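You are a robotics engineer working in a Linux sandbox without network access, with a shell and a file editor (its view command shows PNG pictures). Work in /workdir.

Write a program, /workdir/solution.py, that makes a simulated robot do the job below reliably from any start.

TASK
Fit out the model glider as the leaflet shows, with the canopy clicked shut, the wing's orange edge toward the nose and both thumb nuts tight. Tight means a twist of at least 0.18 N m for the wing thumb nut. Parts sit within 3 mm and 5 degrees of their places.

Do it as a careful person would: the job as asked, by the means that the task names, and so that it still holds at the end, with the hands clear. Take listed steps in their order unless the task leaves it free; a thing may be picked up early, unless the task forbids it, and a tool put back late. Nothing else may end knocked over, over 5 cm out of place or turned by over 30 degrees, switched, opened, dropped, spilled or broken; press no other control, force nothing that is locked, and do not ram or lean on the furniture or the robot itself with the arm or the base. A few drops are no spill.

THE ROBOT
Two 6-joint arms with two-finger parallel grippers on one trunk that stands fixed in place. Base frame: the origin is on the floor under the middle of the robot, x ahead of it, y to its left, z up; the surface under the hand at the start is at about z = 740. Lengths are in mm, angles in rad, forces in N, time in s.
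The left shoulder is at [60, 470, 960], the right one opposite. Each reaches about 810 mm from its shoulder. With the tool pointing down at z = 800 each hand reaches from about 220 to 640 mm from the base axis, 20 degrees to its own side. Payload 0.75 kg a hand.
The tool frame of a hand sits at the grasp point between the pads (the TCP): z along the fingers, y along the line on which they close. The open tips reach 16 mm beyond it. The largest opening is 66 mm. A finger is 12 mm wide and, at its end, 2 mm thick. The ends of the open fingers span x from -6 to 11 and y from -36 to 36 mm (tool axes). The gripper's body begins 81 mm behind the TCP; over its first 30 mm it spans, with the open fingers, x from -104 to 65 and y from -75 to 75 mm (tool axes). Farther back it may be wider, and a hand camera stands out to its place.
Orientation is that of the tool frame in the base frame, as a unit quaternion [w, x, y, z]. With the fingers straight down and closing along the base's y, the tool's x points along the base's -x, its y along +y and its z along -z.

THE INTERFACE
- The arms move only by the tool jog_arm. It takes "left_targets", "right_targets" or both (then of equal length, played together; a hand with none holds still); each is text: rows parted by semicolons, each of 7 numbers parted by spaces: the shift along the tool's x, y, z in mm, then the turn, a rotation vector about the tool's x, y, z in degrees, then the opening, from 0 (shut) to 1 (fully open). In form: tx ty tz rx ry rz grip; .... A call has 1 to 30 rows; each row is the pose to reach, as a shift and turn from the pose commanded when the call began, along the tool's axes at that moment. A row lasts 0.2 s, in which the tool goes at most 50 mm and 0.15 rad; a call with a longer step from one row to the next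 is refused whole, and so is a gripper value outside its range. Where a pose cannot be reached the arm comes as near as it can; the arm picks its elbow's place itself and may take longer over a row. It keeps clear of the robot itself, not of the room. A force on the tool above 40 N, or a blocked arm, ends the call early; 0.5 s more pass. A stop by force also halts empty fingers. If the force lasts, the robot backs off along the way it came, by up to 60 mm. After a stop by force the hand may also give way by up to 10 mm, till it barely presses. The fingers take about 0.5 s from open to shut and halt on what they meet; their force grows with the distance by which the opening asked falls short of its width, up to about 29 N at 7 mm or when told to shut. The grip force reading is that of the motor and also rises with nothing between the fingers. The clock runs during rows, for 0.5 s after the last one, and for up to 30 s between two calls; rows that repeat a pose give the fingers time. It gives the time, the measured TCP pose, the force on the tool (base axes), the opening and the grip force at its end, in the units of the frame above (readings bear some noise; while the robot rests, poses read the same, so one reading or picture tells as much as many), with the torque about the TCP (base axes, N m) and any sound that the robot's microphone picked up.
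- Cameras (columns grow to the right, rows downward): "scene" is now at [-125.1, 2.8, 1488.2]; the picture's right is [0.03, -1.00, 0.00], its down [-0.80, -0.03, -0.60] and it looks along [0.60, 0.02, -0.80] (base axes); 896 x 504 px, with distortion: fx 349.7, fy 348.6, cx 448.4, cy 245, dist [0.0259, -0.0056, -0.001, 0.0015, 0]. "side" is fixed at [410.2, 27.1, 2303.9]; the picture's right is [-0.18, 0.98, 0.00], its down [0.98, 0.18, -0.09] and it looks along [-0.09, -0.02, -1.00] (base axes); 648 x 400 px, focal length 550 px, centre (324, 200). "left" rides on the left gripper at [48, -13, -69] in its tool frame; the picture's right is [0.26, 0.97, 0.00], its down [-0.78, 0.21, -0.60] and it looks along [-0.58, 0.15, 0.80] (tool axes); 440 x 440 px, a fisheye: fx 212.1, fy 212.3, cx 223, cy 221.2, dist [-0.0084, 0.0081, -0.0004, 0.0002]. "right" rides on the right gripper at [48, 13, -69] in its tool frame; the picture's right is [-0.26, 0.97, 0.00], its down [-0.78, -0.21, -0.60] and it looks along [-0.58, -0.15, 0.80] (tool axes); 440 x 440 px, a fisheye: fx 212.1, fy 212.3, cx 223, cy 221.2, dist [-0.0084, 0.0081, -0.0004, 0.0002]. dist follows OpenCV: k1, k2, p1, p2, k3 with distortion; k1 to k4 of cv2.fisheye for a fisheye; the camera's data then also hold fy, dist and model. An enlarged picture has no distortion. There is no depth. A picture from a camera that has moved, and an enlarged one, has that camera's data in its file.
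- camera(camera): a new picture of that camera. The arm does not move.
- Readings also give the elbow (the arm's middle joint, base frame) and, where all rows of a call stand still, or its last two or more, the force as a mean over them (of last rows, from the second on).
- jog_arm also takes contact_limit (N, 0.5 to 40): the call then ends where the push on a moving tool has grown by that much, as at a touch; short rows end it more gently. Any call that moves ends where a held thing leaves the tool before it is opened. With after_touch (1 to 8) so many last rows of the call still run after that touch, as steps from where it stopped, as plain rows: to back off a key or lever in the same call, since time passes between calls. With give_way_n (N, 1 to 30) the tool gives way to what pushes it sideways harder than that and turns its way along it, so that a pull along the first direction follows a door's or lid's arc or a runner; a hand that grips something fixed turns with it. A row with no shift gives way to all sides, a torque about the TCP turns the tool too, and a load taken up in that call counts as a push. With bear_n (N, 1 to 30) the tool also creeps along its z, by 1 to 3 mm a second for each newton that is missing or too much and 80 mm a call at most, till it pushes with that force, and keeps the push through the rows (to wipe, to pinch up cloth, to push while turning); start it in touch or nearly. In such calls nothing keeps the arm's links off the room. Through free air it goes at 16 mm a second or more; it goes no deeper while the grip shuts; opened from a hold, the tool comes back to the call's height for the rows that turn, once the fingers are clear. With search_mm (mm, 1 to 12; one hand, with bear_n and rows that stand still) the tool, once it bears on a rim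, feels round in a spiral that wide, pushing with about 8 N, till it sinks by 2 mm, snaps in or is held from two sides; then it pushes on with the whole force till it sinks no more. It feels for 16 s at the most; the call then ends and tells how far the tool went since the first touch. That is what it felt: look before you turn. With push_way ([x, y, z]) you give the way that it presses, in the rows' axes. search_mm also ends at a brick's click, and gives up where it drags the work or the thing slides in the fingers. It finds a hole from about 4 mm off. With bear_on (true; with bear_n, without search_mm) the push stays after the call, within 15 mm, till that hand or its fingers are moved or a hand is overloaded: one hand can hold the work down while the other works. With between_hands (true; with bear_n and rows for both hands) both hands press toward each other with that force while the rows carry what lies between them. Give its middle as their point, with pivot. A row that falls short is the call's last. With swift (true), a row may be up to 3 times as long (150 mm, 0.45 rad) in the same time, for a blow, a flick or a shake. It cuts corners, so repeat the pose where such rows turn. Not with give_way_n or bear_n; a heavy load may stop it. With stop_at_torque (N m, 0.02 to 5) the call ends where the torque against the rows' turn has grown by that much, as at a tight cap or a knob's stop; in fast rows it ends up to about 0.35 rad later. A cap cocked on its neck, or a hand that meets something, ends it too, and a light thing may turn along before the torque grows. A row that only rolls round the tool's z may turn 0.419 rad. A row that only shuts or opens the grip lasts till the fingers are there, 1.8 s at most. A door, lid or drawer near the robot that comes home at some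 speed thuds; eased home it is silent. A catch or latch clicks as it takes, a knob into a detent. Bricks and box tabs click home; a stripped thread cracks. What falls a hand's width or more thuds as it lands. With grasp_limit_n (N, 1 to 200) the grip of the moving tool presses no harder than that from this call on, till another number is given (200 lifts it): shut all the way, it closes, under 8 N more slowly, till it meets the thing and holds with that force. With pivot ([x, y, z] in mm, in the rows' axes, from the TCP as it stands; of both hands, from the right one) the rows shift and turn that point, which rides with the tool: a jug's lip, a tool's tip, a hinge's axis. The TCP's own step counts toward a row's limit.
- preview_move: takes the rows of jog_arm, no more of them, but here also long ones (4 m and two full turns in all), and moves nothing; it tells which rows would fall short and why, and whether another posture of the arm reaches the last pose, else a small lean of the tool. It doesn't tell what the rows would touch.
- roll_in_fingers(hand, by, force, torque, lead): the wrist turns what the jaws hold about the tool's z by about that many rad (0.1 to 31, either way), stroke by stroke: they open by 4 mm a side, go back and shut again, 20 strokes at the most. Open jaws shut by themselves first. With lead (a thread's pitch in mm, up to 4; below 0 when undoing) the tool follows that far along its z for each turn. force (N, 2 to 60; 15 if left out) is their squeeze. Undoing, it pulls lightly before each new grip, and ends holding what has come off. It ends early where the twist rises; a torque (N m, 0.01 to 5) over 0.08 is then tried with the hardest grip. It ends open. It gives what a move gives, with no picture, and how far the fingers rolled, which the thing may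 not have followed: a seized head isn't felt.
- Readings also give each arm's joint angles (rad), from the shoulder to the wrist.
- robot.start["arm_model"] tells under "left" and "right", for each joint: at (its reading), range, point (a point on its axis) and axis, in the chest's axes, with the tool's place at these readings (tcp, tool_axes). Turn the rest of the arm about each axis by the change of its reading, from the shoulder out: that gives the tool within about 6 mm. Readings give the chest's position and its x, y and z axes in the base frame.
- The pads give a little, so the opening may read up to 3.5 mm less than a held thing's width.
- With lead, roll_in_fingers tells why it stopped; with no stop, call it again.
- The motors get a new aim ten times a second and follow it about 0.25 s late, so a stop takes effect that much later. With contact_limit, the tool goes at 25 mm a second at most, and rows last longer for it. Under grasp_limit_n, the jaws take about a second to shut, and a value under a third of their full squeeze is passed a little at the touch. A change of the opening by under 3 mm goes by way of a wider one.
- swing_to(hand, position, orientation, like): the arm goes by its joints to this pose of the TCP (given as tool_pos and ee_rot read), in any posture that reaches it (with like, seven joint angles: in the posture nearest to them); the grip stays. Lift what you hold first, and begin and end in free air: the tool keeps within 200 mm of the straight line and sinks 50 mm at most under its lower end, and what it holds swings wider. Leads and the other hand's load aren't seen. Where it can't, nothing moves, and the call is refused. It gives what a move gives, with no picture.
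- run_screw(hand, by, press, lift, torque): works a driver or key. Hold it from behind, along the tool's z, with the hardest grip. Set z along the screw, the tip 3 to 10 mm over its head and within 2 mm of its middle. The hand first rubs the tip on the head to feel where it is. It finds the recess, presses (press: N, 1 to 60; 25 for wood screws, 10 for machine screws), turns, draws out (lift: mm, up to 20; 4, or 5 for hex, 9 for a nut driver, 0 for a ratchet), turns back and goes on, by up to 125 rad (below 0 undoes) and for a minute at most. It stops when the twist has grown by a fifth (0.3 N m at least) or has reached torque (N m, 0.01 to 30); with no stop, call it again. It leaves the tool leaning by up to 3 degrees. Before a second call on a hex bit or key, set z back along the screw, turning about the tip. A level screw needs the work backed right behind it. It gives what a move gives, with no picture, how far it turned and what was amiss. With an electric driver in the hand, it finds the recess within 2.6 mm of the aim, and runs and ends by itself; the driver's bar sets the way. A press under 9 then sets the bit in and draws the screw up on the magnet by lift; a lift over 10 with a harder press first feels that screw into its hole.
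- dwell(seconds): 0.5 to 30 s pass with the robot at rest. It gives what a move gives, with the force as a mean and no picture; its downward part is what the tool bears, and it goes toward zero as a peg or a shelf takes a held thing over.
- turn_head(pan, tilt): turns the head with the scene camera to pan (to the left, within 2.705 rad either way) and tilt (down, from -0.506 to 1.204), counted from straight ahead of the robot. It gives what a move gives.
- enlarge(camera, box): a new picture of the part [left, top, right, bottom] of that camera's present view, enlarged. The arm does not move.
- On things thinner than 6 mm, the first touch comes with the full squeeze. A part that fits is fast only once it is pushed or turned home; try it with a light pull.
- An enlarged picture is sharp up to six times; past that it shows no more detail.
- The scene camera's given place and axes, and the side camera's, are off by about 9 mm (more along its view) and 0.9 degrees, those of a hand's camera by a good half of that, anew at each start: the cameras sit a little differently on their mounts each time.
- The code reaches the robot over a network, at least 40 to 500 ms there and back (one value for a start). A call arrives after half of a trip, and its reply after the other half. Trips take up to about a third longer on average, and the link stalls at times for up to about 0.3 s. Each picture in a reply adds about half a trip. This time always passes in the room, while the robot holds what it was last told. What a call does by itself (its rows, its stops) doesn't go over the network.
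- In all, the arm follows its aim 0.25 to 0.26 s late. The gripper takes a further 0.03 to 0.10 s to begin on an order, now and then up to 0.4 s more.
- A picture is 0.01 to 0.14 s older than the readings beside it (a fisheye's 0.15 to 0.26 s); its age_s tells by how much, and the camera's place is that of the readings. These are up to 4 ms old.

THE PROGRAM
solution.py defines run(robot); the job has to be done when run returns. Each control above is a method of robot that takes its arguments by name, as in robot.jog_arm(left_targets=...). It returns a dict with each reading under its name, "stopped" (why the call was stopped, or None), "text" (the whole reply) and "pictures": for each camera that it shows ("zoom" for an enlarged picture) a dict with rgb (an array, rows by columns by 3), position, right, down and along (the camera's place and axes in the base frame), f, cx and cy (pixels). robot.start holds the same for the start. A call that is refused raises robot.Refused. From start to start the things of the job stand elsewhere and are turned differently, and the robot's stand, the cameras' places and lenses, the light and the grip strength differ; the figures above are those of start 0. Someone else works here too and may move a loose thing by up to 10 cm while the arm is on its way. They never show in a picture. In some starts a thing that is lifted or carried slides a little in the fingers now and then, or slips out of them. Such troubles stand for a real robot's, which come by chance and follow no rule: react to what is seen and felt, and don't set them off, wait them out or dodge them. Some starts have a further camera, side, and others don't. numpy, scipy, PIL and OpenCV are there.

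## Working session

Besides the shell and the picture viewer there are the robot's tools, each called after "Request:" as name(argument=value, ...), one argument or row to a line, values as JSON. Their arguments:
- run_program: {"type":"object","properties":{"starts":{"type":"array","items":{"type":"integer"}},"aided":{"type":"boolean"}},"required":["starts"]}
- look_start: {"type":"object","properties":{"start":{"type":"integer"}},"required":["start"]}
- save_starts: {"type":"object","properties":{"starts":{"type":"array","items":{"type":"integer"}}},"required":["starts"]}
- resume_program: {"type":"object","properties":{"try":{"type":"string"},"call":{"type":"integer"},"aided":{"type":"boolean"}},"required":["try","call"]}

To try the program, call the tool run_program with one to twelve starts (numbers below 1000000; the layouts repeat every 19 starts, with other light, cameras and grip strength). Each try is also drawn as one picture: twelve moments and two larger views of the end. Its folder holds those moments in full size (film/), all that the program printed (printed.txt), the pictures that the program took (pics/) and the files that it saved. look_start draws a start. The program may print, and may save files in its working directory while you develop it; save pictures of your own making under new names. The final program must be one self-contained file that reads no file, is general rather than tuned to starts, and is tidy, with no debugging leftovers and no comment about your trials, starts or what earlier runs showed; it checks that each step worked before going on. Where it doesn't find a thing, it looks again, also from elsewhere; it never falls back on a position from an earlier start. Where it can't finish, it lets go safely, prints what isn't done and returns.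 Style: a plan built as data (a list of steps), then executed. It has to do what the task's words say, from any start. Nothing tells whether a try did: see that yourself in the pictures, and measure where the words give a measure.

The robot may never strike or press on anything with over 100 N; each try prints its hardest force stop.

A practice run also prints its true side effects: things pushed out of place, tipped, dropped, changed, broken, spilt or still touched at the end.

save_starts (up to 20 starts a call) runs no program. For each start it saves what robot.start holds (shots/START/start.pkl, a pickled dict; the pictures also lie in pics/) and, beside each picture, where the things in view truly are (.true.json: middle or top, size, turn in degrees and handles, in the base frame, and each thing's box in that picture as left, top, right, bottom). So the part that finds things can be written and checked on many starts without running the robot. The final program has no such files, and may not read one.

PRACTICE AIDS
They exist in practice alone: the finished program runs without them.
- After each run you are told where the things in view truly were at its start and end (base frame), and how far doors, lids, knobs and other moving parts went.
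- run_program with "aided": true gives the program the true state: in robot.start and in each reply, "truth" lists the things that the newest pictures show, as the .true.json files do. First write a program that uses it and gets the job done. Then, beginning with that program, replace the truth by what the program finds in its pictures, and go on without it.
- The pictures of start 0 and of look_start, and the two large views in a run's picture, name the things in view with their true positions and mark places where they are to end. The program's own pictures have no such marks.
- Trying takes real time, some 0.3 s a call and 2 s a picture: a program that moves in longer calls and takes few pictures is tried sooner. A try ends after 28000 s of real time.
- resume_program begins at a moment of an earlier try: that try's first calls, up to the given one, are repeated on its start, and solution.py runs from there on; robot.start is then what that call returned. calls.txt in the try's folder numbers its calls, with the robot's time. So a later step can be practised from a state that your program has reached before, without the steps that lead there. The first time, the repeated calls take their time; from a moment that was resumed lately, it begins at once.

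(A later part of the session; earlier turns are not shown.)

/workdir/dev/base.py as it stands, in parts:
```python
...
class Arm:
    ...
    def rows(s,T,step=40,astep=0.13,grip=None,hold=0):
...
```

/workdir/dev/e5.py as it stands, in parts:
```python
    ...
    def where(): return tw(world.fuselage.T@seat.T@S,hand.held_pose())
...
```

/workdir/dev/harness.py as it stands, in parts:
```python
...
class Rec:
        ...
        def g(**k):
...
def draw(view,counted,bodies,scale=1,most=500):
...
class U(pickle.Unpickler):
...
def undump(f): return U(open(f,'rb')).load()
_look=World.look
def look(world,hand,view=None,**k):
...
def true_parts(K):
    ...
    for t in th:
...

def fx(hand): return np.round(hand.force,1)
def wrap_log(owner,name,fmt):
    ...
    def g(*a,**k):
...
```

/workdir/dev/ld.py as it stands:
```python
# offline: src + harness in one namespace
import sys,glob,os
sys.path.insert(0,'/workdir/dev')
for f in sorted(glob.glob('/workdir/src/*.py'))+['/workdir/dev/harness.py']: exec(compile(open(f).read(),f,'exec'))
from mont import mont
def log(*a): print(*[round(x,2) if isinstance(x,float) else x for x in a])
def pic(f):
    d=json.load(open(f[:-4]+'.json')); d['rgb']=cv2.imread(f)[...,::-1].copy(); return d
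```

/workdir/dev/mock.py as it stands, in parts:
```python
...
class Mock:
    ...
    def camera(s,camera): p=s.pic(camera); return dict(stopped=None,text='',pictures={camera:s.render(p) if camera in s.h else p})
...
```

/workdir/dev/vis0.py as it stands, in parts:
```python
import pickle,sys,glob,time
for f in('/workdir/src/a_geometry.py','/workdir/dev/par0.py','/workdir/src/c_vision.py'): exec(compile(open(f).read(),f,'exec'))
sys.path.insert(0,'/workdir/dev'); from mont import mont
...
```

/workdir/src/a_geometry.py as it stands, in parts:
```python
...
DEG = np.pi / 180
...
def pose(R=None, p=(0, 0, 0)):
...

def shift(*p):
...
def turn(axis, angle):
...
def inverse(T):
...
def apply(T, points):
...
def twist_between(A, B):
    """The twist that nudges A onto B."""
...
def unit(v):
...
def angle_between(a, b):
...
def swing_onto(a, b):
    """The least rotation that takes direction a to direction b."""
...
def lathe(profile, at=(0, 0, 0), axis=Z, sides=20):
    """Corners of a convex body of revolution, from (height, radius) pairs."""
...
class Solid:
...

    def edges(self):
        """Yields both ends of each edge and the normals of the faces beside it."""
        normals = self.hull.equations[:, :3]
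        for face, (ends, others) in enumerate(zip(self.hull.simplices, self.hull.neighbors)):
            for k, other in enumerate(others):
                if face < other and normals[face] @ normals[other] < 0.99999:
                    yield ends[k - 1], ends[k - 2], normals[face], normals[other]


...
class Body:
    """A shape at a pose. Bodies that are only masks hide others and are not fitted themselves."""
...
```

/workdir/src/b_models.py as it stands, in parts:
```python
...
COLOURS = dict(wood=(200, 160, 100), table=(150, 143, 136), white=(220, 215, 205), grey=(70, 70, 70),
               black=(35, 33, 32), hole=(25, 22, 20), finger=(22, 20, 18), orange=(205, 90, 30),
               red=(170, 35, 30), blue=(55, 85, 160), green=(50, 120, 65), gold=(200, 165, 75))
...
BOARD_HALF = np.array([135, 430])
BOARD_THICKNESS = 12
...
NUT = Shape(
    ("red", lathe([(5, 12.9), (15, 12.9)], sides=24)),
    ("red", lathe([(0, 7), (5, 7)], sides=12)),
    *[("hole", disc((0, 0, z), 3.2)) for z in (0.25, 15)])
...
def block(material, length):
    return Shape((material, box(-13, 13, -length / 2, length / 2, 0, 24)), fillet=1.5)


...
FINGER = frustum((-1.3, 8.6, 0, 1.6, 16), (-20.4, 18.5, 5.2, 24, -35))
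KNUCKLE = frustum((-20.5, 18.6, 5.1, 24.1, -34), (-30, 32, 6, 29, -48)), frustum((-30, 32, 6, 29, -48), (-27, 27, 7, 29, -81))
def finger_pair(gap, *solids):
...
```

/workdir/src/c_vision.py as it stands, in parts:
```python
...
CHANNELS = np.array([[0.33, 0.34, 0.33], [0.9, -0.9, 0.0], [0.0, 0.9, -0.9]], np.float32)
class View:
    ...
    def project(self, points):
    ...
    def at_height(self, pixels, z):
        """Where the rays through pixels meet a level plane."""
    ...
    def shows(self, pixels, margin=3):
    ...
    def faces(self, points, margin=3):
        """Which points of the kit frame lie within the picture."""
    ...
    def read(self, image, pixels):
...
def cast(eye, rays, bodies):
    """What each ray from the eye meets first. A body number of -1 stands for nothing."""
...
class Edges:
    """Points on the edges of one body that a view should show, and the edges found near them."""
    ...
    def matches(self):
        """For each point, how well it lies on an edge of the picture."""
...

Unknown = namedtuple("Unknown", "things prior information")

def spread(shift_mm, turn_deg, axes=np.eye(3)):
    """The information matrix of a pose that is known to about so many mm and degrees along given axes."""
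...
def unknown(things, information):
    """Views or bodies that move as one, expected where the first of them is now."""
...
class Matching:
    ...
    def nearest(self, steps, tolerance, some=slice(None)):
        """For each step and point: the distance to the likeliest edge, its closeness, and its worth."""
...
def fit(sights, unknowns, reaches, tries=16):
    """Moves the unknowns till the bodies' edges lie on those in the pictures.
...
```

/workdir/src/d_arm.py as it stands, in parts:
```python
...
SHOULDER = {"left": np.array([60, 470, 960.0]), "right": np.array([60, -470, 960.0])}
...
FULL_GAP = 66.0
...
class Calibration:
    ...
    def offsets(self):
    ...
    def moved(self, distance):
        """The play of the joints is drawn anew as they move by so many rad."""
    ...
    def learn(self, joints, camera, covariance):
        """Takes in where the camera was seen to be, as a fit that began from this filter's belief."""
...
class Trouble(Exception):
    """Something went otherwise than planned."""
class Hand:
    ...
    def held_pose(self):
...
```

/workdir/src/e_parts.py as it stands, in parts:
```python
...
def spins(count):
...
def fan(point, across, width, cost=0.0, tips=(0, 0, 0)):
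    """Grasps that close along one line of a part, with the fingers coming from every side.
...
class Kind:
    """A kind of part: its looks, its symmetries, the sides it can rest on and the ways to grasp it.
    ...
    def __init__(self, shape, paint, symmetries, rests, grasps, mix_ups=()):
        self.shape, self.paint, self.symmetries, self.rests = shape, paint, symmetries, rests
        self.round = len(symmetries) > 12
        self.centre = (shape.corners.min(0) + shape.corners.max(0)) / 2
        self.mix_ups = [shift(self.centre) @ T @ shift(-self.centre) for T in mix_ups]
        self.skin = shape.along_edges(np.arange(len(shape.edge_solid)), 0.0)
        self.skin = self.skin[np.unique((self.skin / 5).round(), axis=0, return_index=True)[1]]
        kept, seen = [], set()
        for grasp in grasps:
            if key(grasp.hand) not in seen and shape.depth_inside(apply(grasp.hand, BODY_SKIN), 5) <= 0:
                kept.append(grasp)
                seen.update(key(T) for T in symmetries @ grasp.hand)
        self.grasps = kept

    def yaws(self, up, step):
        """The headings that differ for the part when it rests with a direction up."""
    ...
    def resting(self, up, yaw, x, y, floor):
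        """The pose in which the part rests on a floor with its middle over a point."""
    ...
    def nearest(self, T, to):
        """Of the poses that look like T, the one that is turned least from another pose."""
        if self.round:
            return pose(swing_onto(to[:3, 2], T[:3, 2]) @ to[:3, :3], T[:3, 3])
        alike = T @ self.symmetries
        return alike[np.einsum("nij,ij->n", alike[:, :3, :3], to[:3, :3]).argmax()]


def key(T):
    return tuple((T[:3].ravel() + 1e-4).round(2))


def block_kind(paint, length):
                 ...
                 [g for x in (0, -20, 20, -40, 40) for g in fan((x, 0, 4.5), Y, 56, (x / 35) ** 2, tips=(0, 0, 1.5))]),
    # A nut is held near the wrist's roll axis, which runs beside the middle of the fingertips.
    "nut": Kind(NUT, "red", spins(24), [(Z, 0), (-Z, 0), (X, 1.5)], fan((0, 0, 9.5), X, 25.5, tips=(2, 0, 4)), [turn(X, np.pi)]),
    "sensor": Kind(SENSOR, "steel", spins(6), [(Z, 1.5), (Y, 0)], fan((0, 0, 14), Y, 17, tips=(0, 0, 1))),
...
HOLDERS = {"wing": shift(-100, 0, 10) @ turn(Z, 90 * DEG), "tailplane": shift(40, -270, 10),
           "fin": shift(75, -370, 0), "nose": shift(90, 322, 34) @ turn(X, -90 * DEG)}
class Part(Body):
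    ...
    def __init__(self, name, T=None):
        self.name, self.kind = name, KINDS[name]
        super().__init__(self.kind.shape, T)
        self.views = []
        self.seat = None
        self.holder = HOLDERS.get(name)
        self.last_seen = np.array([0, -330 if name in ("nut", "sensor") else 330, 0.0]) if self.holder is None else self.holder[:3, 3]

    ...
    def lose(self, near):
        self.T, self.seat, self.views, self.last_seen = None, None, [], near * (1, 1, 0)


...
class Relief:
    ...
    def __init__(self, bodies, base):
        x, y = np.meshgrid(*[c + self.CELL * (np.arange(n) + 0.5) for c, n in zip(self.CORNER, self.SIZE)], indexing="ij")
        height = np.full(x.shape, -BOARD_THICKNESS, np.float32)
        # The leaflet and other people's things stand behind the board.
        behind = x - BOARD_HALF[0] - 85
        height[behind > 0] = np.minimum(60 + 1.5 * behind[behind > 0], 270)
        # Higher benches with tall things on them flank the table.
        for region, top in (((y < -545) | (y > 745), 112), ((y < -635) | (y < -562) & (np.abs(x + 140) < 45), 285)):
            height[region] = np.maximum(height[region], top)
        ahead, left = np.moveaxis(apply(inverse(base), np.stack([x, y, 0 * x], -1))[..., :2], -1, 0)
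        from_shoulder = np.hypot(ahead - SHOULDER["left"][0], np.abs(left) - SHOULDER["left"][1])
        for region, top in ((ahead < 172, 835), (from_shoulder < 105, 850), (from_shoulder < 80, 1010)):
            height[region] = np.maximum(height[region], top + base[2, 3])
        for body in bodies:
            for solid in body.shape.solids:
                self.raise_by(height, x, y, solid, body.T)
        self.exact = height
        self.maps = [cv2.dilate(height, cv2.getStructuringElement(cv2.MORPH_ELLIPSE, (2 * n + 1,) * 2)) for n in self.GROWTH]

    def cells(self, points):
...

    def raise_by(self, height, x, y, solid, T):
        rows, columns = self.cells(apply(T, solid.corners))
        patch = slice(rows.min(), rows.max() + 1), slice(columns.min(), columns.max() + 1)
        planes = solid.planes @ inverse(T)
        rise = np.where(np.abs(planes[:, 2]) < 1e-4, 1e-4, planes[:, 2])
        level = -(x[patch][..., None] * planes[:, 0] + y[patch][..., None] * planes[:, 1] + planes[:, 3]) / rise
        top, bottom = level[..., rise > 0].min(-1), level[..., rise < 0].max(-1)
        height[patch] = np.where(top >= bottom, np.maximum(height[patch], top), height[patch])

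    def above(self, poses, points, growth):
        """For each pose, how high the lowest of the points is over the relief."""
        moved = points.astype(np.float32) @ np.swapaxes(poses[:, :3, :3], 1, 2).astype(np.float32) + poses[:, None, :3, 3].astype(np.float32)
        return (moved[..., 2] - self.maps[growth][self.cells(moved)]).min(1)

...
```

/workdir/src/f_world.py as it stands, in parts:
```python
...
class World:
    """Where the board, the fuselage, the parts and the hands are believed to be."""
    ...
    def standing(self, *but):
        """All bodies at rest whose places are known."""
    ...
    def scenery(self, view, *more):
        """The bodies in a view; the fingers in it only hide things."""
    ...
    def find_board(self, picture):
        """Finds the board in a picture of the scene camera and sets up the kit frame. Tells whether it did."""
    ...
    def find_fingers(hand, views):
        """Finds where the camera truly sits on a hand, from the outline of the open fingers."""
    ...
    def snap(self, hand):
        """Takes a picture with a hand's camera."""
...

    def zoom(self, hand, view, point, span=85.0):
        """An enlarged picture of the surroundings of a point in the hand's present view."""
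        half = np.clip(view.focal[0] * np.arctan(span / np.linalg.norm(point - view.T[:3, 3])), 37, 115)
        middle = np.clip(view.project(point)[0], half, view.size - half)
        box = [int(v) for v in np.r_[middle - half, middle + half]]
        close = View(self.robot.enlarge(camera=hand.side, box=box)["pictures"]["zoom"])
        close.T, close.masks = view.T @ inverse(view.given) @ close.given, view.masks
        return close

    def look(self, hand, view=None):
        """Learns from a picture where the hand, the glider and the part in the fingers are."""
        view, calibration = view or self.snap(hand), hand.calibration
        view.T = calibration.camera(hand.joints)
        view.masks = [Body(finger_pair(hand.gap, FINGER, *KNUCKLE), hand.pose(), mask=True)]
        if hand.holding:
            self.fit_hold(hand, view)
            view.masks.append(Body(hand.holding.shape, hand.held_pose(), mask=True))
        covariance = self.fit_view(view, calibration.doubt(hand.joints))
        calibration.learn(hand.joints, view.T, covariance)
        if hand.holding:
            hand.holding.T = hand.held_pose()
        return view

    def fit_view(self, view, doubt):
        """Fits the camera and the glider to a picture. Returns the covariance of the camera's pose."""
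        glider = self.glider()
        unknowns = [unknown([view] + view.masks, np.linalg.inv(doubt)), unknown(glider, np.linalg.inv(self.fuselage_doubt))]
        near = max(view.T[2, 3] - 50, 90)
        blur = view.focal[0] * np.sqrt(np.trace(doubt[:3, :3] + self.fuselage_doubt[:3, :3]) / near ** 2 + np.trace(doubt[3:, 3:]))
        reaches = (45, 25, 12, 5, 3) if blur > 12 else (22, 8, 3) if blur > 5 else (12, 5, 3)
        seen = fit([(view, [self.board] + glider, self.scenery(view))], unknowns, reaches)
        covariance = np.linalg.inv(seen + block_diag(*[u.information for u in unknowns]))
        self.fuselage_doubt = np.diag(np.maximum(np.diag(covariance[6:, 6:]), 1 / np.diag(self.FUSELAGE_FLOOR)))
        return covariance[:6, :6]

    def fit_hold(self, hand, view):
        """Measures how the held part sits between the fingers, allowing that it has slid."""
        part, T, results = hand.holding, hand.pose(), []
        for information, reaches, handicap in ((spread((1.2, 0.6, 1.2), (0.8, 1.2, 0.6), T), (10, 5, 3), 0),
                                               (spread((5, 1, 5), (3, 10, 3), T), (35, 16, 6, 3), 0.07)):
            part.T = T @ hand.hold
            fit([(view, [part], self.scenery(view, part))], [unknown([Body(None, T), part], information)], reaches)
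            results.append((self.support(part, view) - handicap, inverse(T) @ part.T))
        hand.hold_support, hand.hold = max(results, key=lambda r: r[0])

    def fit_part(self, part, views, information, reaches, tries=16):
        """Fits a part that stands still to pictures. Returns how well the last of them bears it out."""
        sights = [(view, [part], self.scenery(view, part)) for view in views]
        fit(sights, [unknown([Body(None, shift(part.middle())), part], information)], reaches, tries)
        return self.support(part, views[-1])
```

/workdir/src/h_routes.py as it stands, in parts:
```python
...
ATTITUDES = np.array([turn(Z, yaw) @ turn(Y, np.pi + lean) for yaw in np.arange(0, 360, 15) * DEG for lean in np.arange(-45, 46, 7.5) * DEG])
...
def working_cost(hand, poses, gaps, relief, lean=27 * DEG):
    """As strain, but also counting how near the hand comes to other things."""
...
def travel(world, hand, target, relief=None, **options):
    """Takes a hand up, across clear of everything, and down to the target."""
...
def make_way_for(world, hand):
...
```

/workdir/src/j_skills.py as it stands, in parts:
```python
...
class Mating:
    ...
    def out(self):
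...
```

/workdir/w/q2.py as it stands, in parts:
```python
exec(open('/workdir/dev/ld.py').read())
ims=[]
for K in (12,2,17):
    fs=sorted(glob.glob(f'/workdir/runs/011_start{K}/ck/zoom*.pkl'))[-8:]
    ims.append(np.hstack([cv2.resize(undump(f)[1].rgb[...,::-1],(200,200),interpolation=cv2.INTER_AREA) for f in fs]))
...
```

```bash
cd /workdir; rm -rf w/src_old; cp -r src w/src_old; python3 - <<'E'
import re
def sub(f,a,b,n=1):
    s=open(f).read(); assert s.count(a)>=1,(f,a); open(f,'w').write(s.replace(a,b,n))
# geometry
sub('src/a_geometry.py','''    def edges(self):
        """Yields both ends''','''    def top(self, T, x, y):
        """The solid's height over points of the level plane when it is at a pose; very low beside it."""
        planes = self.planes @ inverse(T)
        rise = np.where(np.abs(planes[:, 2]) < 1e-4, 1e-4, planes[:, 2])
        level = -(x[..., None] * planes[:, 0] + y[..., None] * planes[:, 1] + planes[:, 3]) / rise
        top, bottom = level[..., rise > 0].min(-1), level[..., rise < 0].max(-1)
        return np.where(top >= bottom, top, -1e3)

    def edges(self):
        """Yields both ends''')
sub('src/b_models.py','fillet=1.5','fillet=1.1')
s=open('src/e_parts.py').read()
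a=s.index('    def raise_by'); b=s.index('    def above(')
s=s[:a]+s[b:]
s=s.replace('''                self.raise_by(height, x, y, solid, body.T)
        self.exact = height
''','''                rows, columns = self.cells(apply(body.T, solid.corners))
                patch = slice(rows.min(), rows.max() + 1), slice(columns.min(), columns.max() + 1)
                height[patch] = np.maximum(height[patch], solid.top(body.T, x[patch], y[patch]))
''')
s=s.replace('''    # A nut is held near the wrist's roll axis, which runs beside the middle of the fingertips.
    "nut": Kind(NUT, "red", spins(24), [(Z, 0), (-Z, 0), (X, 1.5)], fan((0, 0, 9.5), X, 25.5, tips=(2, 0, 4)), [turn(X, np.pi)]),''',
'''    "nut": Kind(NUT, "red", spins(24), [(Z, 0), (-Z, 0), (X, 1.5)], fan((0, 0, 10), X, 25.5, tips=(0, 0, 1)), [turn(X, np.pi)]),''')
s=s.replace('''        self.views = []
''','').replace('''        self.T, self.seat, self.views, self.last_seen = None, None, [], near * (1, 1, 0)''','''        self.T, self.seat, self.last_seen = None, None, near * (1, 1, 0)''')
s=s.replace('''        self.mix_ups = [shift''','''        self.radius = np.linalg.norm(shape.corners - self.centre, axis=1).max()
        self.mix_ups = [shift''')
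open('src/e_parts.py','w').write(s)
sub('src/c_vision.py','''Unknown = namedtuple(''','''class Gradients:
    """A blurred map of the edges in a view, over which the outline of a body can be slid."""

    def __init__(self, view, cell):
        self.view = view
        blurred = cv2.GaussianBlur(view.signal, (0, 0), 0.6 * cell)
        self.maps = [cv2.Sobel(blurred, cv2.CV_32F, *order) * (cell / 4) for order in ((1, 0), (0, 1))]
        self.offsets = cell * np.mgrid[-12:13, -12:13].reshape(2, -1).T

    def slide(self, edges):
        """How well the edges match at best, and the offset in pixels at which they do."""
        if len(edges.uv) < 10:
            return 0.0, np.zeros(2)
        slopes = np.stack([self.view.read(m, edges.uv[:, None] + self.offsets) for m in self.maps], 1)
        across, along = (np.einsum("na,nakc->nkc", np.float32(way), slopes) for way in (edges.across, edges.tangent))
        clear = np.linalg.norm(edges.contrast, axis=1) > 45
        agreement = np.einsum("nkc,nc->nk", unit(across), np.float32(unit(edges.contrast)))
        strength, aside = (across ** 2).sum(2), (along ** 2).sum(2)
        merit = strength / (strength + 8 * aside + 12 ** 2) * np.where(clear[:, None], np.clip(0.4 + agreement, 0, 1), 1)
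        scores = np.average(merit, 0, np.where(clear, 1, 0.5))
        return float(scores.max()), self.offsets[scores.argmax()]


Unknown = namedtuple(''')
E
cat > src/i_finding.py <<'E'
# ---------------------------------------------------------------- finding the parts

SPOTS = np.array([(x, y, 0.0) for x in (-80, 90) for y in (-410, -260, -90, 90, 260, 410)])
LEVEL = spread((5, 5, 0.4), (0.3, 0.3, 8))
LOOSE = spread(4, 10)
SURE = 0.45


def aim_camera(world, point, distance=160.0, hand=None, unlike=()):
    """Brings a hand's camera over a point, from elsewhere than the given places. Returns the hand."""
    poses = shift(point) @ ATTITUDES @ shift(-35, 0, -distance)
    relief, options = world.relief(), []
    for candidate in [hand] if hand else [h for h in world.hands.values() if not h.holding]:
        eyes = (poses @ candidate.calibration.mount)[:, :3, 3]
        cost = working_cost(candidate, poses, FULL_GAP, relief) + 0.3 * np.abs(candidate.calibration.joints(poses) - candidate.joints).max(1)
        for place in unlike:
            cost += 3 * np.clip(1 - np.linalg.norm(eyes - place, axis=1) / (0.7 * distance + 40), 0, None)
        options.append((cost.min() + np.linalg.norm(point - apply(world.base, SHOULDER[candidate.side])) / 150, candidate, poses[cost.argmin()]))
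    cost, hand, target = min(options, key=lambda o: o[0])
    if not np.isfinite(cost):
        raise Trouble("no hand can get a view of that place")
    make_way_for(world, hand)
    travel(world, hand, target, opening=FULL_GAP, rest=1)
    return hand


class Standouts:
    """A map of how a view differs from the level surfaces that should be in it."""
    CELL = 3.0

    def __init__(self, world, view):
        foot = view.at_height(view.centre, 0.0)[0] * 0.4 + view.T[:3, 3] * 0.6
        grid = np.mgrid[-330:331:self.CELL, -330:331:self.CELL].transpose(1, 2, 0) + foot[:2]
        points = np.c_[grid.reshape(-1, 2), np.full(grid.size // 2, 6.0)]
        self.eye, self.size = view.T[:3, 3], grid.shape[:2]
        self.rays = unit(points - self.eye)
        signal = view.read(view.signal, view.project(points).reshape(grid.shape))
        hits = cast(self.eye, self.rays, world.scenery(view))
        self.points = self.eye + self.rays * hits.depth[:, None]
        level = (view.faces(points, 6) & (hits.normal[:, 2] > 0.5) & (apply(inverse(world.base), points)[:, 0] > 172)
                 & (np.abs(points[:, :2]) < BOARD_HALF + 200).all(1))
        self.bare, self.floor = np.zeros(self.size, np.float32), np.zeros_like(signal)
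        for material, trust in (("table", 1), ("wood", 1), ("grey", 0.7), ("white", 0.5)):
            surface = cv2.erode(np.float32(level & (hits.colour == COLOURS[material]).all(1)).reshape(self.size), np.ones((3, 3)))
            weight = surface
            for _ in range(4):
                mean = cv2.GaussianBlur(signal * weight[..., None], (0, 0), 12) / (cv2.GaussianBlur(weight, (0, 0), 12)[..., None] + 1e-6)
                weight = surface / (1 + ((signal - mean) ** 2).sum(2) / 15 ** 2) ** 2
            self.bare += trust * surface
            self.floor += mean * surface[..., None]
        self.change = signal - self.floor

    def explain(self, part):
        covered = cast(self.eye, self.rays, [part]).body.reshape(self.size) == 0
        self.bare *= 1 - cv2.dilate(np.float32(covered), np.ones((5, 5)))

    def places(self, kind, count):
        """The points of the surfaces that stand out most in the way that a kind of part would."""
        weights = np.array([0.5, 1, 1], np.float32)
        merit = np.linalg.norm(self.change * weights, axis=2)
        if kind.paint not in ("gold", "steel"):
            along = (self.change * weights * unit((CHANNELS @ COLOURS[kind.paint] - self.floor) * weights)).sum(2)
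            merit = np.clip(3 * along - 2 * merit, 0, None)
        radius = min(np.ptp(kind.shape.corners, axis=0).mean() / 2, 25)
        merit = cv2.GaussianBlur(np.float32(np.minimum(merit, 70) * self.bare), (0, 0), 0.6 * radius / self.CELL).ravel()
        places = []
        while len(places) < count and merit.max() > 7:
            places.append(self.points[merit.argmax()])
            merit[np.linalg.norm(self.points - places[-1], axis=1) < 1.5 * radius + 8] = 0
        return places


def has_paint(world, part, view):
    """Whether the picture has the part's colour where the part is believed to be."""
    eye, bodies = view.T[:3, 3], world.scenery(view, part)
    points = apply(part.T, part.kind.centre + np.concatenate([s * (part.kind.skin - part.kind.centre) for s in (0.3, 0.55, 0.8)]))
    points = points[view.faces(points)]
    hits = cast(eye, unit(points - eye), bodies)
    materials = np.array([solid.material for solid in part.shape.solids])
    own = (hits.body == len(bodies) - 1) & (materials[hits.solid % len(materials)] == part.kind.paint)
    if own.sum() < 3:
        return False
    light, *tint = view.read(view.signal, view.project(points[own])).mean(0)
    if part.kind.paint in ("black", "white", "steel"):
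        return np.hypot(*tint) < 0.3 * light + 18 and dict(black=light < 130, white=light > 110, steel=light > 35)[part.kind.paint]
    return np.hypot(*tint) > 14 and angle_between(np.array(tint), (CHANNELS @ COLOURS[part.kind.paint])[1:]) < 40 * DEG


def floors(world, points, below, *but):
    """The height of whatever lies under each point and is lower than a limit."""
    tops = np.array([solid.top(body.T, *points.T[:2]) for body in world.standing(*but) for solid in body.shape.solids])
    return np.where(tops < below, tops, -1e3).max(0, initial=-BOARD_THICKNESS)


def hovering(world, part):
    """How far the part is believed to be above what it should rest on."""
    points, middle = apply(part.T, part.shape.corners), part.middle()
    return (points[:, 2] - floors(world, 0.8 * points + 0.2 * middle, middle[2] + 6, part)).min()


def refine(world, part, view, reaches=(16, 6, 3)):
    """Fits a loose part to a picture, lying flat if that does as well as leaning. Returns how well it matches."""
    support = world.fit_part(part, view, LOOSE, reaches) - 0.02 * max(abs(hovering(world, part)) - 2, 0)
    leaning, middle = part.T, part.middle()
    ups = np.array([S[:3, :3] @ up for S in part.kind.symmetries for up, _ in part.kind.rests]) @ part.T[:3, :3].T
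    if ups[:, 2].max() > np.cos(15 * DEG):
        part.T = shift(middle) @ pose(swing_onto(ups[ups[:, 2].argmax()], Z)) @ shift(-middle) @ part.T
        sight = middle - view.T[:3, 3]
        part.T = shift(-hovering(world, part) * sight / min(sight[2], -30)) @ part.T
        flat_support = world.fit_part(part, view, LEVEL, (10, 5, 3))
        if flat_support > support - 0.06:
            return flat_support
    part.T = leaning
    return support


def recognise(world, part, view, place):
    """Tries a part in all the ways it can lie at a place in a view. Returns how well the best matches."""
    kind, pixel, guesses = part.kind, view.project(place), []
    cell = min(kind.radius, 45) / 14 * view.focal[0] / np.linalg.norm(place - view.T[:3, 3])
    gradients = Gradients(view, cell)
    around = floors(world, lathe([(0, 1), (0, 14)], place, sides=6), place[2] + 15, part)
    for floor in np.unique(around.round())[-2:]:
        for up in kind.stances:
            for yaw in kind.yaws(up, (15 if kind.radius < 40 else 7.5) * DEG):
                height = apply(kind.resting(up, yaw, 0, 0, floor), kind.centre)[2]
                part.T = kind.resting(up, yaw, *view.at_height(pixel, height)[0, :2], floor)
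                score, offset = gradients.slide(Edges(view, part, [world.table, world.board, *view.masks, part], 60))
                guesses.append((score, kind.resting(up, yaw, *view.at_height(pixel + offset, height)[0, :2], floor)))
    results = []
    for _, part.T in sorted(guesses, key=lambda g: -g[0]):
        if all(kind.differ(part.T, T) for _, T, _ in results):
            guess = part.T
            results.append((refine(world, part, view, (max(4 * cell, 12), 8, 3)) * has_paint(world, part, view), guess, part.T))
        if len(results) == 6:
            break
    support, _, part.T = max(results, key=lambda r: r[0])
    return support


def check_holders(world, view):
    """Looks for parts in those of the kit's holders that a view shows."""
    for part in world.parts:
        if part.holder is not None and view.faces(apply(part.holder, part.kind.centre), 30)[0]:
            part.T, part.holder = part.holder, None
            if world.fit_part(part, view, LEVEL, (10, 5, 3)) * has_paint(world, part, view) < SURE:
                part.lose(part.middle())


def search_view(world, hand, view, wanted):
    """Looks for lost parts in the hand's present view."""
    check_holders(world, view)
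    wanted = [part for part in wanted if part.T is None and part.holder is None]
    standouts, closeups, tried = Standouts(world, view) if wanted else None, [], set()

    def closeup(place, kind):
        for close in closeups:
            if close.faces(lathe([(10, kind.radius + 12)], place, sides=8)).all():
                return close
        closeups.append(world.zoom(hand, view, place, max(kind.radius + 35, 70)))
        return closeups[-1]

    for part in sorted(wanted, key=lambda p: (p.kind.paint in ("gold", "steel"), -p.kind.radius)):
        for place in standouts.places(part.kind, 3):
            if (part.name, *place) not in tried:
                tried.add((part.name, *place))
                if recognise(world, part, view if part.name == "wing" else closeup(place, part.kind), place) > SURE:
                    standouts.explain(part)
                    break
                part.T = None


def find_kit(world):
    """Finds the board, then each camera's place on its hand and each hand's place over the board."""
    robot = world.robot
    picture = robot.start["pictures"]["scene"]
    glances = [(0, 0.95), (0.25, 1.1), (-0.25, 0.8), (0, 1.2)]
    while not world.find_board(picture):
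        if not glances:
            raise Trouble("the kit's board isn't in sight")
        pan, tilt = glances.pop(0)
        robot.turn_head(pan=pan, tilt=tilt)
        picture = robot.camera(camera="scene")["pictures"]["scene"]
    for hand, side in zip(world.hands.values(), (1, -1)):
        shots = []
        for spot in ((0, side * 130, 0), (-40, side * 330, 0)):
            aim_camera(world, np.array(spot, float), 190, hand)
            shots.append((world.snap(hand), hand.joints))
        if not world.find_fingers(hand, [view for view, _ in shots]):
            raise Trouble(f"the {hand.side} hand's camera doesn't show its fingers")
        for view, joints in shots:
            hand.calibration.moved(np.abs(joints - hand.joints))
            hand.joints = joints
            check_holders(world, world.look(hand, view))


def find_parts(world, wanted=None):
    """Looks over the table till the wanted parts are found, going round a second time from elsewhere."""
    wanted = wanted or world.parts
    unvisited, eyes, here = [(0, spot) for spot in SPOTS] + [(1, spot) for spot in SPOTS], {}, None
    while unvisited:
        lost = [part for part in wanted if part.T is None]
        if not lost:
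            return
        here = lost[0].last_seen if here is None else here
        unvisited.sort(key=lambda u: 1000 * u[0] + min(np.linalg.norm(u[1] - p.last_seen) for p in lost) + 0.5 * np.linalg.norm(u[1] - here))
        here = unvisited.pop(0)[1]
        hand = aim_camera(world, here, unlike=eyes.get(tuple(here), ()))
        view = world.look(hand)
        eyes[tuple(here)] = [view.T[:3, 3]]
        search_view(world, hand, view, [part for part in world.parts if part.T is None])
    if any(part.T is None for part in wanted):
        raise Trouble("can't find the " + ", ".join(part.name for part in wanted if part.T is None))


def confirm(world, hand, part):
    """Measures a loose part from close by, and looks around for it if it isn't there any more."""
    view = world.look(hand)
    close = view if part.name == "wing" else world.zoom(hand, view, part.middle(), part.kind.radius + 18)
    believed, middle, results = part.T, part.middle(), []
    for mix_up in [np.eye(4)] + part.kind.mix_ups:
        part.T = believed @ mix_up
        results.append((refine(world, part, close, (30, 12, 5, 3)) * has_paint(world, part, close), part.T))
    support, part.T = max(results, key=lambda r: r[0])
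    if support < SURE + 0.2 and part.name != "wing":
        results.append((recognise(world, part, close, middle) - 0.05, part.T))
        support, part.T = max(results, key=lambda r: r[0])
    if support < SURE:
        part.lose(middle)
        search_view(world, hand, view, [part])
    return support >= SURE
E
python3 - <<'E'
def sub(f,a,b,n=1):
    s=open(f).read(); assert s.count(a)>=1,(f,a); open(f,'w').write(s.replace(a,b,n))
f='/workdir/src/e_parts.py'
sub(f,'''        self.mix_ups = [shift''','''        self.stances = [up for up, _ in rests] + ([unit(X + Z), unit(X - Z)] if self.round and self.radius < 20 else [])
        self.mix_ups = [shift''')
sub(f,'''        alike = T @ self.symmetries
        return alike[np.einsum("nij,ij->n", alike[:, :3, :3], to[:3, :3]).argmax()]
''','''        alike = T @ self.symmetries
        return alike[np.einsum("nij,ij->n", alike[:, :3, :3], to[:3, :3]).argmax()]

    def differ(self, A, B, shift_mm=6.0, turn_deg=20.0):
        """Whether the part looks different at two poses."""
        twist = twist_between(self.nearest(A, B) @ shift(self.centre), B @ shift(self.centre))
        return np.linalg.norm(twist[:3]) > shift_mm or np.linalg.norm(twist[3:]) > turn_deg * DEG
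''')
f='/workdir/src/f_world.py'
s=open(f).read()
s=s[:s.index('    def look(self')]+'''    def look(self, hand, view=None):
        """Learns from pictures where the hand, the glider and the part in the fingers are."""
        view, calibration, part = view or self.snap(hand), hand.calibration, hand.holding
        view.T = calibration.camera(hand.joints)
        view.masks = [Body(finger_pair(hand.gap, FINGER, *KNUCKLE), hand.pose(), mask=True)]
        views = [view]
        if part:
            part.T = hand.held_pose()
            views.append(self.zoom(hand, view, part.middle(), min(part.kind.radius + 15, 75)))
            self.fit_hold(hand, views)
            view.masks.append(Body(part.shape, hand.held_pose(), mask=True))
        covariance = self.fit_views(views, calibration.doubt(hand.joints))
        calibration.learn(hand.joints, view.T, covariance)
        if part:
            part.T = hand.held_pose()
        return view

    def fit_views(self, views, doubt):
        """Fits the camera and the glider to a picture and its enlargements. Returns the covariance of the camera's pose."""
        view, glider = views[0], self.glider()
        unknowns = [unknown(views + view.masks, np.linalg.inv(doubt)), unknown(glider, np.linalg.inv(self.fuselage_doubt))]
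        near = max(view.T[2, 3] - 50, 90)
        blur = view.focal[0] * np.sqrt(np.trace(doubt[:3, :3] + self.fuselage_doubt[:3, :3]) / near ** 2 + np.trace(doubt[3:, 3:]))
        reaches = (45, 25, 12, 5, 3) if blur > 12 else (22, 8, 3) if blur > 5 else (12, 5, 3)
        sights = [(each, [self.board] + glider, self.scenery(each)) for each in views]
        seen = fit(sights[:1], unknowns, reaches)
        if len(views) > 1:
            seen = fit(sights, unknowns, (9, 4))
        covariance = np.linalg.inv(seen + block_diag(*[u.information for u in unknowns]))
        self.fuselage_doubt = np.diag(np.maximum(np.diag(covariance[6:, 6:]), 1 / np.diag(self.FUSELAGE_FLOOR)))
        return covariance[:6, :6]

    def fit_hold(self, hand, views):
        """Measures how the held part sits between the fingers, allowing that it has slid."""
        part, T, results = hand.holding, hand.pose(), []
        sights = [(view, [part], self.scenery(view, part)) for view in views]
        for doubt, first, reaches, handicap in ((((1.0, 0.6, 1.0), (1.2, 2, 0.8)), (), (16, 7, 3), 0),
                                                (((4, 1, 4), (3, 10, 3)), (), (45, 20, 8, 3), 0.05),
                                                (((6, 1, 6), (3, 15, 3)), (35, 16), (25, 10, 4), 0.05)):
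            part.T = T @ hand.hold
            unknowns = [unknown([Body(None, T), part], spread(*doubt, T))]
            fit(sights[:1], unknowns, first)
            fit(sights, unknowns, reaches)
            results.append((self.support(part, views[-1]) - handicap, inverse(T) @ part.T))
            if results[-1][0] > 0.78:
                break
        hand.hold_support, hand.hold = max(results, key=lambda r: r[0])

    def fit_part(self, part, view, information, reaches):
        """Fits a part that stands still to a picture. Returns how well the picture bears it out."""
        fit([(view, [part], self.scenery(view, part))], [unknown([Body(None, shift(part.middle())), part], information)], reaches)
        return self.support(part, view)
'''
s=s.replace('def zoom(self, hand, view, point, span=85.0)','def zoom(self, hand, view, point, span)')
open(f,'w').write(s)
E
cat > w/r1.py <<'E'
exec(open('/workdir/dev/ld.py').read())
import time
# recogniser on saved zooms, from a place that is off by up to 10 mm
rng=np.random.default_rng(0); ims=[]
for K in map(int,sys.argv[2:]):
    truth=true_parts(K); d=f'/workdir/runs/011_start{K}/ck/'; last=max(int(f[-8:-4]) for f in glob.glob(d+'step*.pkl'))
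    for f in sorted(glob.glob(d+'zoom*.pkl')):
        n=int(f[-8:-4])
        if (n>last)!=(sys.argv[1]=='hover'): continue
        world,v=undump(f)
        for p in world.parts:
            if p.name not in HOLDERS: p.T=None
        ts=[t for t in truth if v.faces(t.middle(),150)[0]]
        for t in ts:
            p=[p for p in world.parts if p.name==t.name][0]
            place=v.at_height(v.project(t.middle()+rng.uniform(-6,6,3)),0 if (np.abs(t.middle()[:2])<BOARD_HALF).all() else -12)[0]
            t0=time.time(); s=recognise(world,p,v,place)
            tilt=round(angle_between(p.T[:3,2],Z)/DEG)
            print(K,n,t.name,'tilt',t.tilt,'->',tilt,'s %.2f'%s,(p.middle()-t.middle()).round(1),'hov %.1f'%hovering(world,p),'%.1fs'%(time.time()-t0),flush=True)
            im=draw(v,[p],world.scenery(v,p),2); c=(v.project(t.middle())[0]*2).astype(int); r=int(2*v.focal[0]*(p.kind.radius+8)/np.linalg.norm(t.middle()-v.T[:3,3]))
            im=cv2.resize(cv2.getRectSubPix(im,(2*r,2*r),tuple(map(float,c))),(200,200),interpolation=cv2.INTER_AREA); cv2.putText(im,f'{K} {n} {s:.2f}',(2,12),0,.45,(255,255,255),1); ims.append(im)
            p.T=None
while len(ims)%8: ims.append(ims[0]*0)
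cv2.imwrite('/workdir/w/m_%s.png'%sys.argv[1],np.vstack([np.hstack(ims[i:i+8]) for i in range(0,len(ims),8)]))
E
(python3 w/r1.py survey 2 6 12 14 17 > w/o1.txt 2>&1 &  python3 w/r1.py hover 2 6 12 14 17 > w/o2.txt 2>&1; wait); cat w/o1.txt
```

```text
Traceback (most recent call last):
  File "/workdir/w/r1.py", line 17, in <module>
    t0=time.time(); s=recognise(world,p,v,place)
                      ~~~~~~~~~^^^^^^^^^^^^^^^^^
  File "/workdir/dev/harness.py", line 79, in g
    t=time.process_time(); r=f(*a,**k); m=fmt(r,*a,**k)
                                          ~~~^^^^^^^^^^
  File "/workdir/dev/harness.py", line 90, in <lambda>
    wrap_log(None,'recognise',lambda r,w,p,v,pl:(shot(w,p,v,'rec'),(p.name,pl[:2].round(),r,lie(p)))[1])
                                                 ~~~~^^^^^^^^^^^^^
  File "/workdir/dev/harness.py", line 85, in shot
    if part.T is not None: cv2.imwrite('ck/%s%04d_%s.jpg'%(tag,ROB.n,part.name),draw(view,[part],world.scenery(view,part),2),[cv2.IMWRITE_JPEG_QUALITY,88])
                                                               ^^^^^
AttributeError: 'NoneType' object has no attribute 'n'
```

```bash
cd /workdir; python3 - <<'E'
s=open('dev/harness.py').read()
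a=s.index('_look=World.look'); b=s.index("NAMES={"); c=s.index('def fx(hand)')
open('dev/wrap_old.py','w').write(s[a:b]+s[c:])
open('dev/harness.py','w').write(s[:a]+s[b:c])
E
(python3 w/r1.py survey 2 6 12 14 17 > w/o1.txt 2>&1 &  python3 w/r1.py hover 2 6 12 14 17 > w/o2.txt 2>&1; wait); cat w/o1.txt
```

```text
2 13 sensor tilt 0 -> 0 s 0.54 [2.6 1.5 0. ] hov 0.0 2.6s
2 17 sensor tilt 0 -> 0 s 0.59 [ 3.8 -0.3  0. ] hov 0.0 2.3s
2 18 nut tilt 0 -> 0 s 0.81 [ 3.4 -1.   0.6] hov 0.0 1.8s
2 33 ballast tilt 0 -> 90 s 0.56 [-3.8  0.1  0. ] hov 0.0 1.7s
2 35 canopy tilt 0 -> 0 s 0.79 [-4.  -0.8 -0.2] hov -0.2 3.0s
6 14 sensor tilt 0 -> 0 s 0.56 [0.1 0.  0. ] hov 0.0 1.9s
6 15 nut tilt 180 -> 180 s 0.79 [0.3 0.7 0.5] hov -0.0 2.4s
6 18 sensor tilt 0 -> 0 s 0.60 [ 0.  -0.2  0. ] hov 0.0 2.3s
6 22 sensor tilt 0 -> 0 s 0.46 [-2.1  0.1 -0. ] hov -0.0 1.7s
6 25 sensor tilt 0 -> 0 s 0.55 [-0.5 -0.6  0. ] hov 0.0 2.1s
6 32 ballast tilt 0 -> 91 s 0.78 [ 0.3 -0.1 -1.8] hov -2.4 2.7s
12 18 nut tilt 0 -> 173 s 0.73 [-0.4 -0.9  1.6] hov -0.5 2.0s
12 18 nut tilt 0 -> 172 s 0.77 [ 0.6 -0.9  2.1] hov -0.2 1.9s
12 23 sensor tilt 0 -> 0 s 0.48 [ 0.7 -0.1  0. ] hov 0.0 2.1s
12 23 sensor tilt 0 -> 0 s 0.00 [ 0.3 -2.2  0. ] hov 0.0 0.6s
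12 24 sensor tilt 0 -> 0 s 0.00 [ 5.7 -3.   0. ] hov 0.0 0.7s
12 28 ballast tilt 0 -> 90 s 0.79 [-1.   0.8 -1. ] hov -1.4 1.5s
12 33 canopy tilt 0 -> 92 s 0.60 [-0.3 -0.4  5.6] hov 1.0 3.4s
14 13 sensor tilt 0 -> 0 s 0.49 [0.3 0.3 0. ] hov 0.0 2.0s
14 28 canopy tilt 9 -> 96 s 0.64 [-1.4  3.5 -6.3] hov -6.7 2.8s
14 29 canopy tilt 9 -> 8 s 0.78 [ 1.   3.4 -5.6] hov -3.0 2.3s
14 34 battery tilt 0 -> 0 s 0.59 [-0.7 -0.  -0. ] hov -0.0 1.9s
14 35 canopy tilt 9 -> 176 s 0.58 [ 0.9  2.2 -8.3] hov -8.2 3.2s
17 13 nut tilt 0 -> 41 s 0.52 [-0.2  0.5  3.1] hov -0.2 2.1s
17 17 sensor tilt 0 -> 0 s 0.46 [-0.2  0.1 -0. ] hov -0.0 2.2s
17 18 nut tilt 0 -> 0 s 0.71 [-0.4 -0.2  0.5] hov -0.0 2.0s
17 24 sensor tilt 110 -> 90 s 0.44 [ 3.4 -1.6 -2.5] hov -0.0 1.2s
17 28 logger tilt 90 -> 90 s 0.71 [-0.6  0.1 -0. ] hov -0.0 1.8s
17 31 ballast tilt 0 -> 0 s 0.47 [-0.3  0.1  0. ] hov 0.0 2.3s
17 32 battery tilt 0 -> 0 s 0.66 [-0.6 -0.3  0. ] hov 0.0 1.7s
17 33 logger tilt 90 -> 90 s 0.80 [-0.4 -0.1  0. ] hov 0.0 1.5s
```

```bash
cd /workdir; cat w/o2.txt
```

```text
2 38 ballast tilt 0 -> 90 s 0.78 [-4.2  0.1 -1.7] hov -1.8 2.6s
2 42 battery tilt 90 -> 90 s 0.86 [-2.8  0.   0. ] hov -0.0 2.4s
2 45 logger tilt 0 -> 0 s 0.87 [-4.4 -1.2  0.1] hov 0.1 2.2s
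2 48 canopy tilt 0 -> 0 s 0.84 [-4.4 -0.9 -0.3] hov -0.3 3.6s
2 52 nut tilt 0 -> 169 s 0.82 [3.1 0.5 3.4] hov 0.6 2.5s
2 55 sensor tilt 0 -> 0 s 0.61 [2.2 1.5 0.1] hov 0.1 2.4s
2 58 sensor tilt 0 -> 0 s 0.54 [3.  0.5 0.1] hov 0.1 2.6s
6 38 ballast tilt 0 -> 0 s 0.70 [-0.3 -0.4 -0.1] hov -0.2 3.1s
6 41 battery tilt 17 -> 16 s 0.66 [-0.1 -0.8  0.4] hov 0.2 2.1s
6 44 logger tilt 90 -> 90 s 0.72 [-0.2  0.1  1.5] hov 1.4 2.3s
6 48 canopy tilt 8 -> 8 s 0.81 [0.3 0.5 0.4] hov 1.0 3.3s
6 52 nut tilt 0 -> 170 s 0.79 [0.6 0.6 3.6] hov 0.9 1.6s
6 55 sensor tilt 0 -> 0 s 0.56 [-0.5 -0.7  0.1] hov 0.1 2.4s
6 58 sensor tilt 0 -> 0 s 0.58 [-0.   0.4  0.1] hov 0.1 2.4s
12 36 ballast tilt 0 -> 0 s 0.71 [-0.6  0.1 -0.2] hov -0.3 2.5s
12 39 battery tilt 22 -> 91 s 0.36 [ 2.1 -1.5  0.4] hov -1.8 3.0s
12 42 logger tilt 0 -> 87 s 0.59 [-1.5  2.9  5.5] hov 2.3 2.3s
12 45 canopy tilt 0 -> 0 s 0.81 [-1.1  0.7 -0.3] hov -0.5 2.9s
12 49 nut tilt 0 -> 173 s 0.72 [-0.2  0.6  4.8] hov 2.9 2.9s
12 52 nut tilt 0 -> 166 s 0.59 [0.7 0.8 1.6] hov -1.7 2.6s
12 55 sensor tilt 0 -> 0 s 0.49 [-0.  -0.2  0.1] hov 0.1 2.5s
12 58 sensor tilt 0 -> 0 s 0.53 [-0.1  0.3  0.1] hov 0.1 2.6s
14 38 ballast tilt 0 -> 91 s 0.68 [3.5 0.8 0.2] hov -1.1 2.7s
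14 41 battery tilt 0 -> 0 s 0.71 [-0.3 -0.  -0.1] hov -0.1 3.2s
14 44 logger tilt 0 -> 0 s 0.65 [-0.2  0.  -0.2] hov -0.2 2.2s
14 47 canopy tilt 9 -> 171 s 0.66 [-1.2 -1.2 -8.5] hov -5.9 2.5s
14 51 nut tilt 0 -> 0 s 0.78 [-0.   0.3  0.5] hov -0.1 2.4s
14 54 nut tilt 43 -> 44 s 0.65 [-0.1 -0.3  0.1] hov -0.6 2.3s
14 57 sensor tilt 0 -> 0 s 0.54 [ 0.2 -0.8  0.2] hov 0.2 1.0s
14 60 sensor tilt 0 -> 0 s 0.49 [0.8 0.3 0. ] hov 0.0 1.1s
17 37 ballast tilt 0 -> 0 s 0.59 [-1.1 -2.9  0.1] hov 0.1 1.2s
17 40 battery tilt 0 -> 0 s 0.59 [-0.7 -0.4  0.1] hov 0.1 1.0s
17 43 logger tilt 90 -> 90 s 0.78 [-1.9 -0.1  0.1] hov 0.1 1.0s
17 46 canopy tilt 0 -> 0 s 0.76 [-0.1  1.  -0.4] hov -0.5 1.9s
17 50 nut tilt 0 -> 171 s 0.80 [0.3 0.4 3.8] hov 1.4 1.6s
17 53 nut tilt 0 -> 0 s 0.68 [-0.1 -0.   0.2] hov -0.3 1.7s
17 56 sensor tilt 0 -> 0 s 0.54 [0.2 0.1 0.1] hov 0.1 1.5s
```

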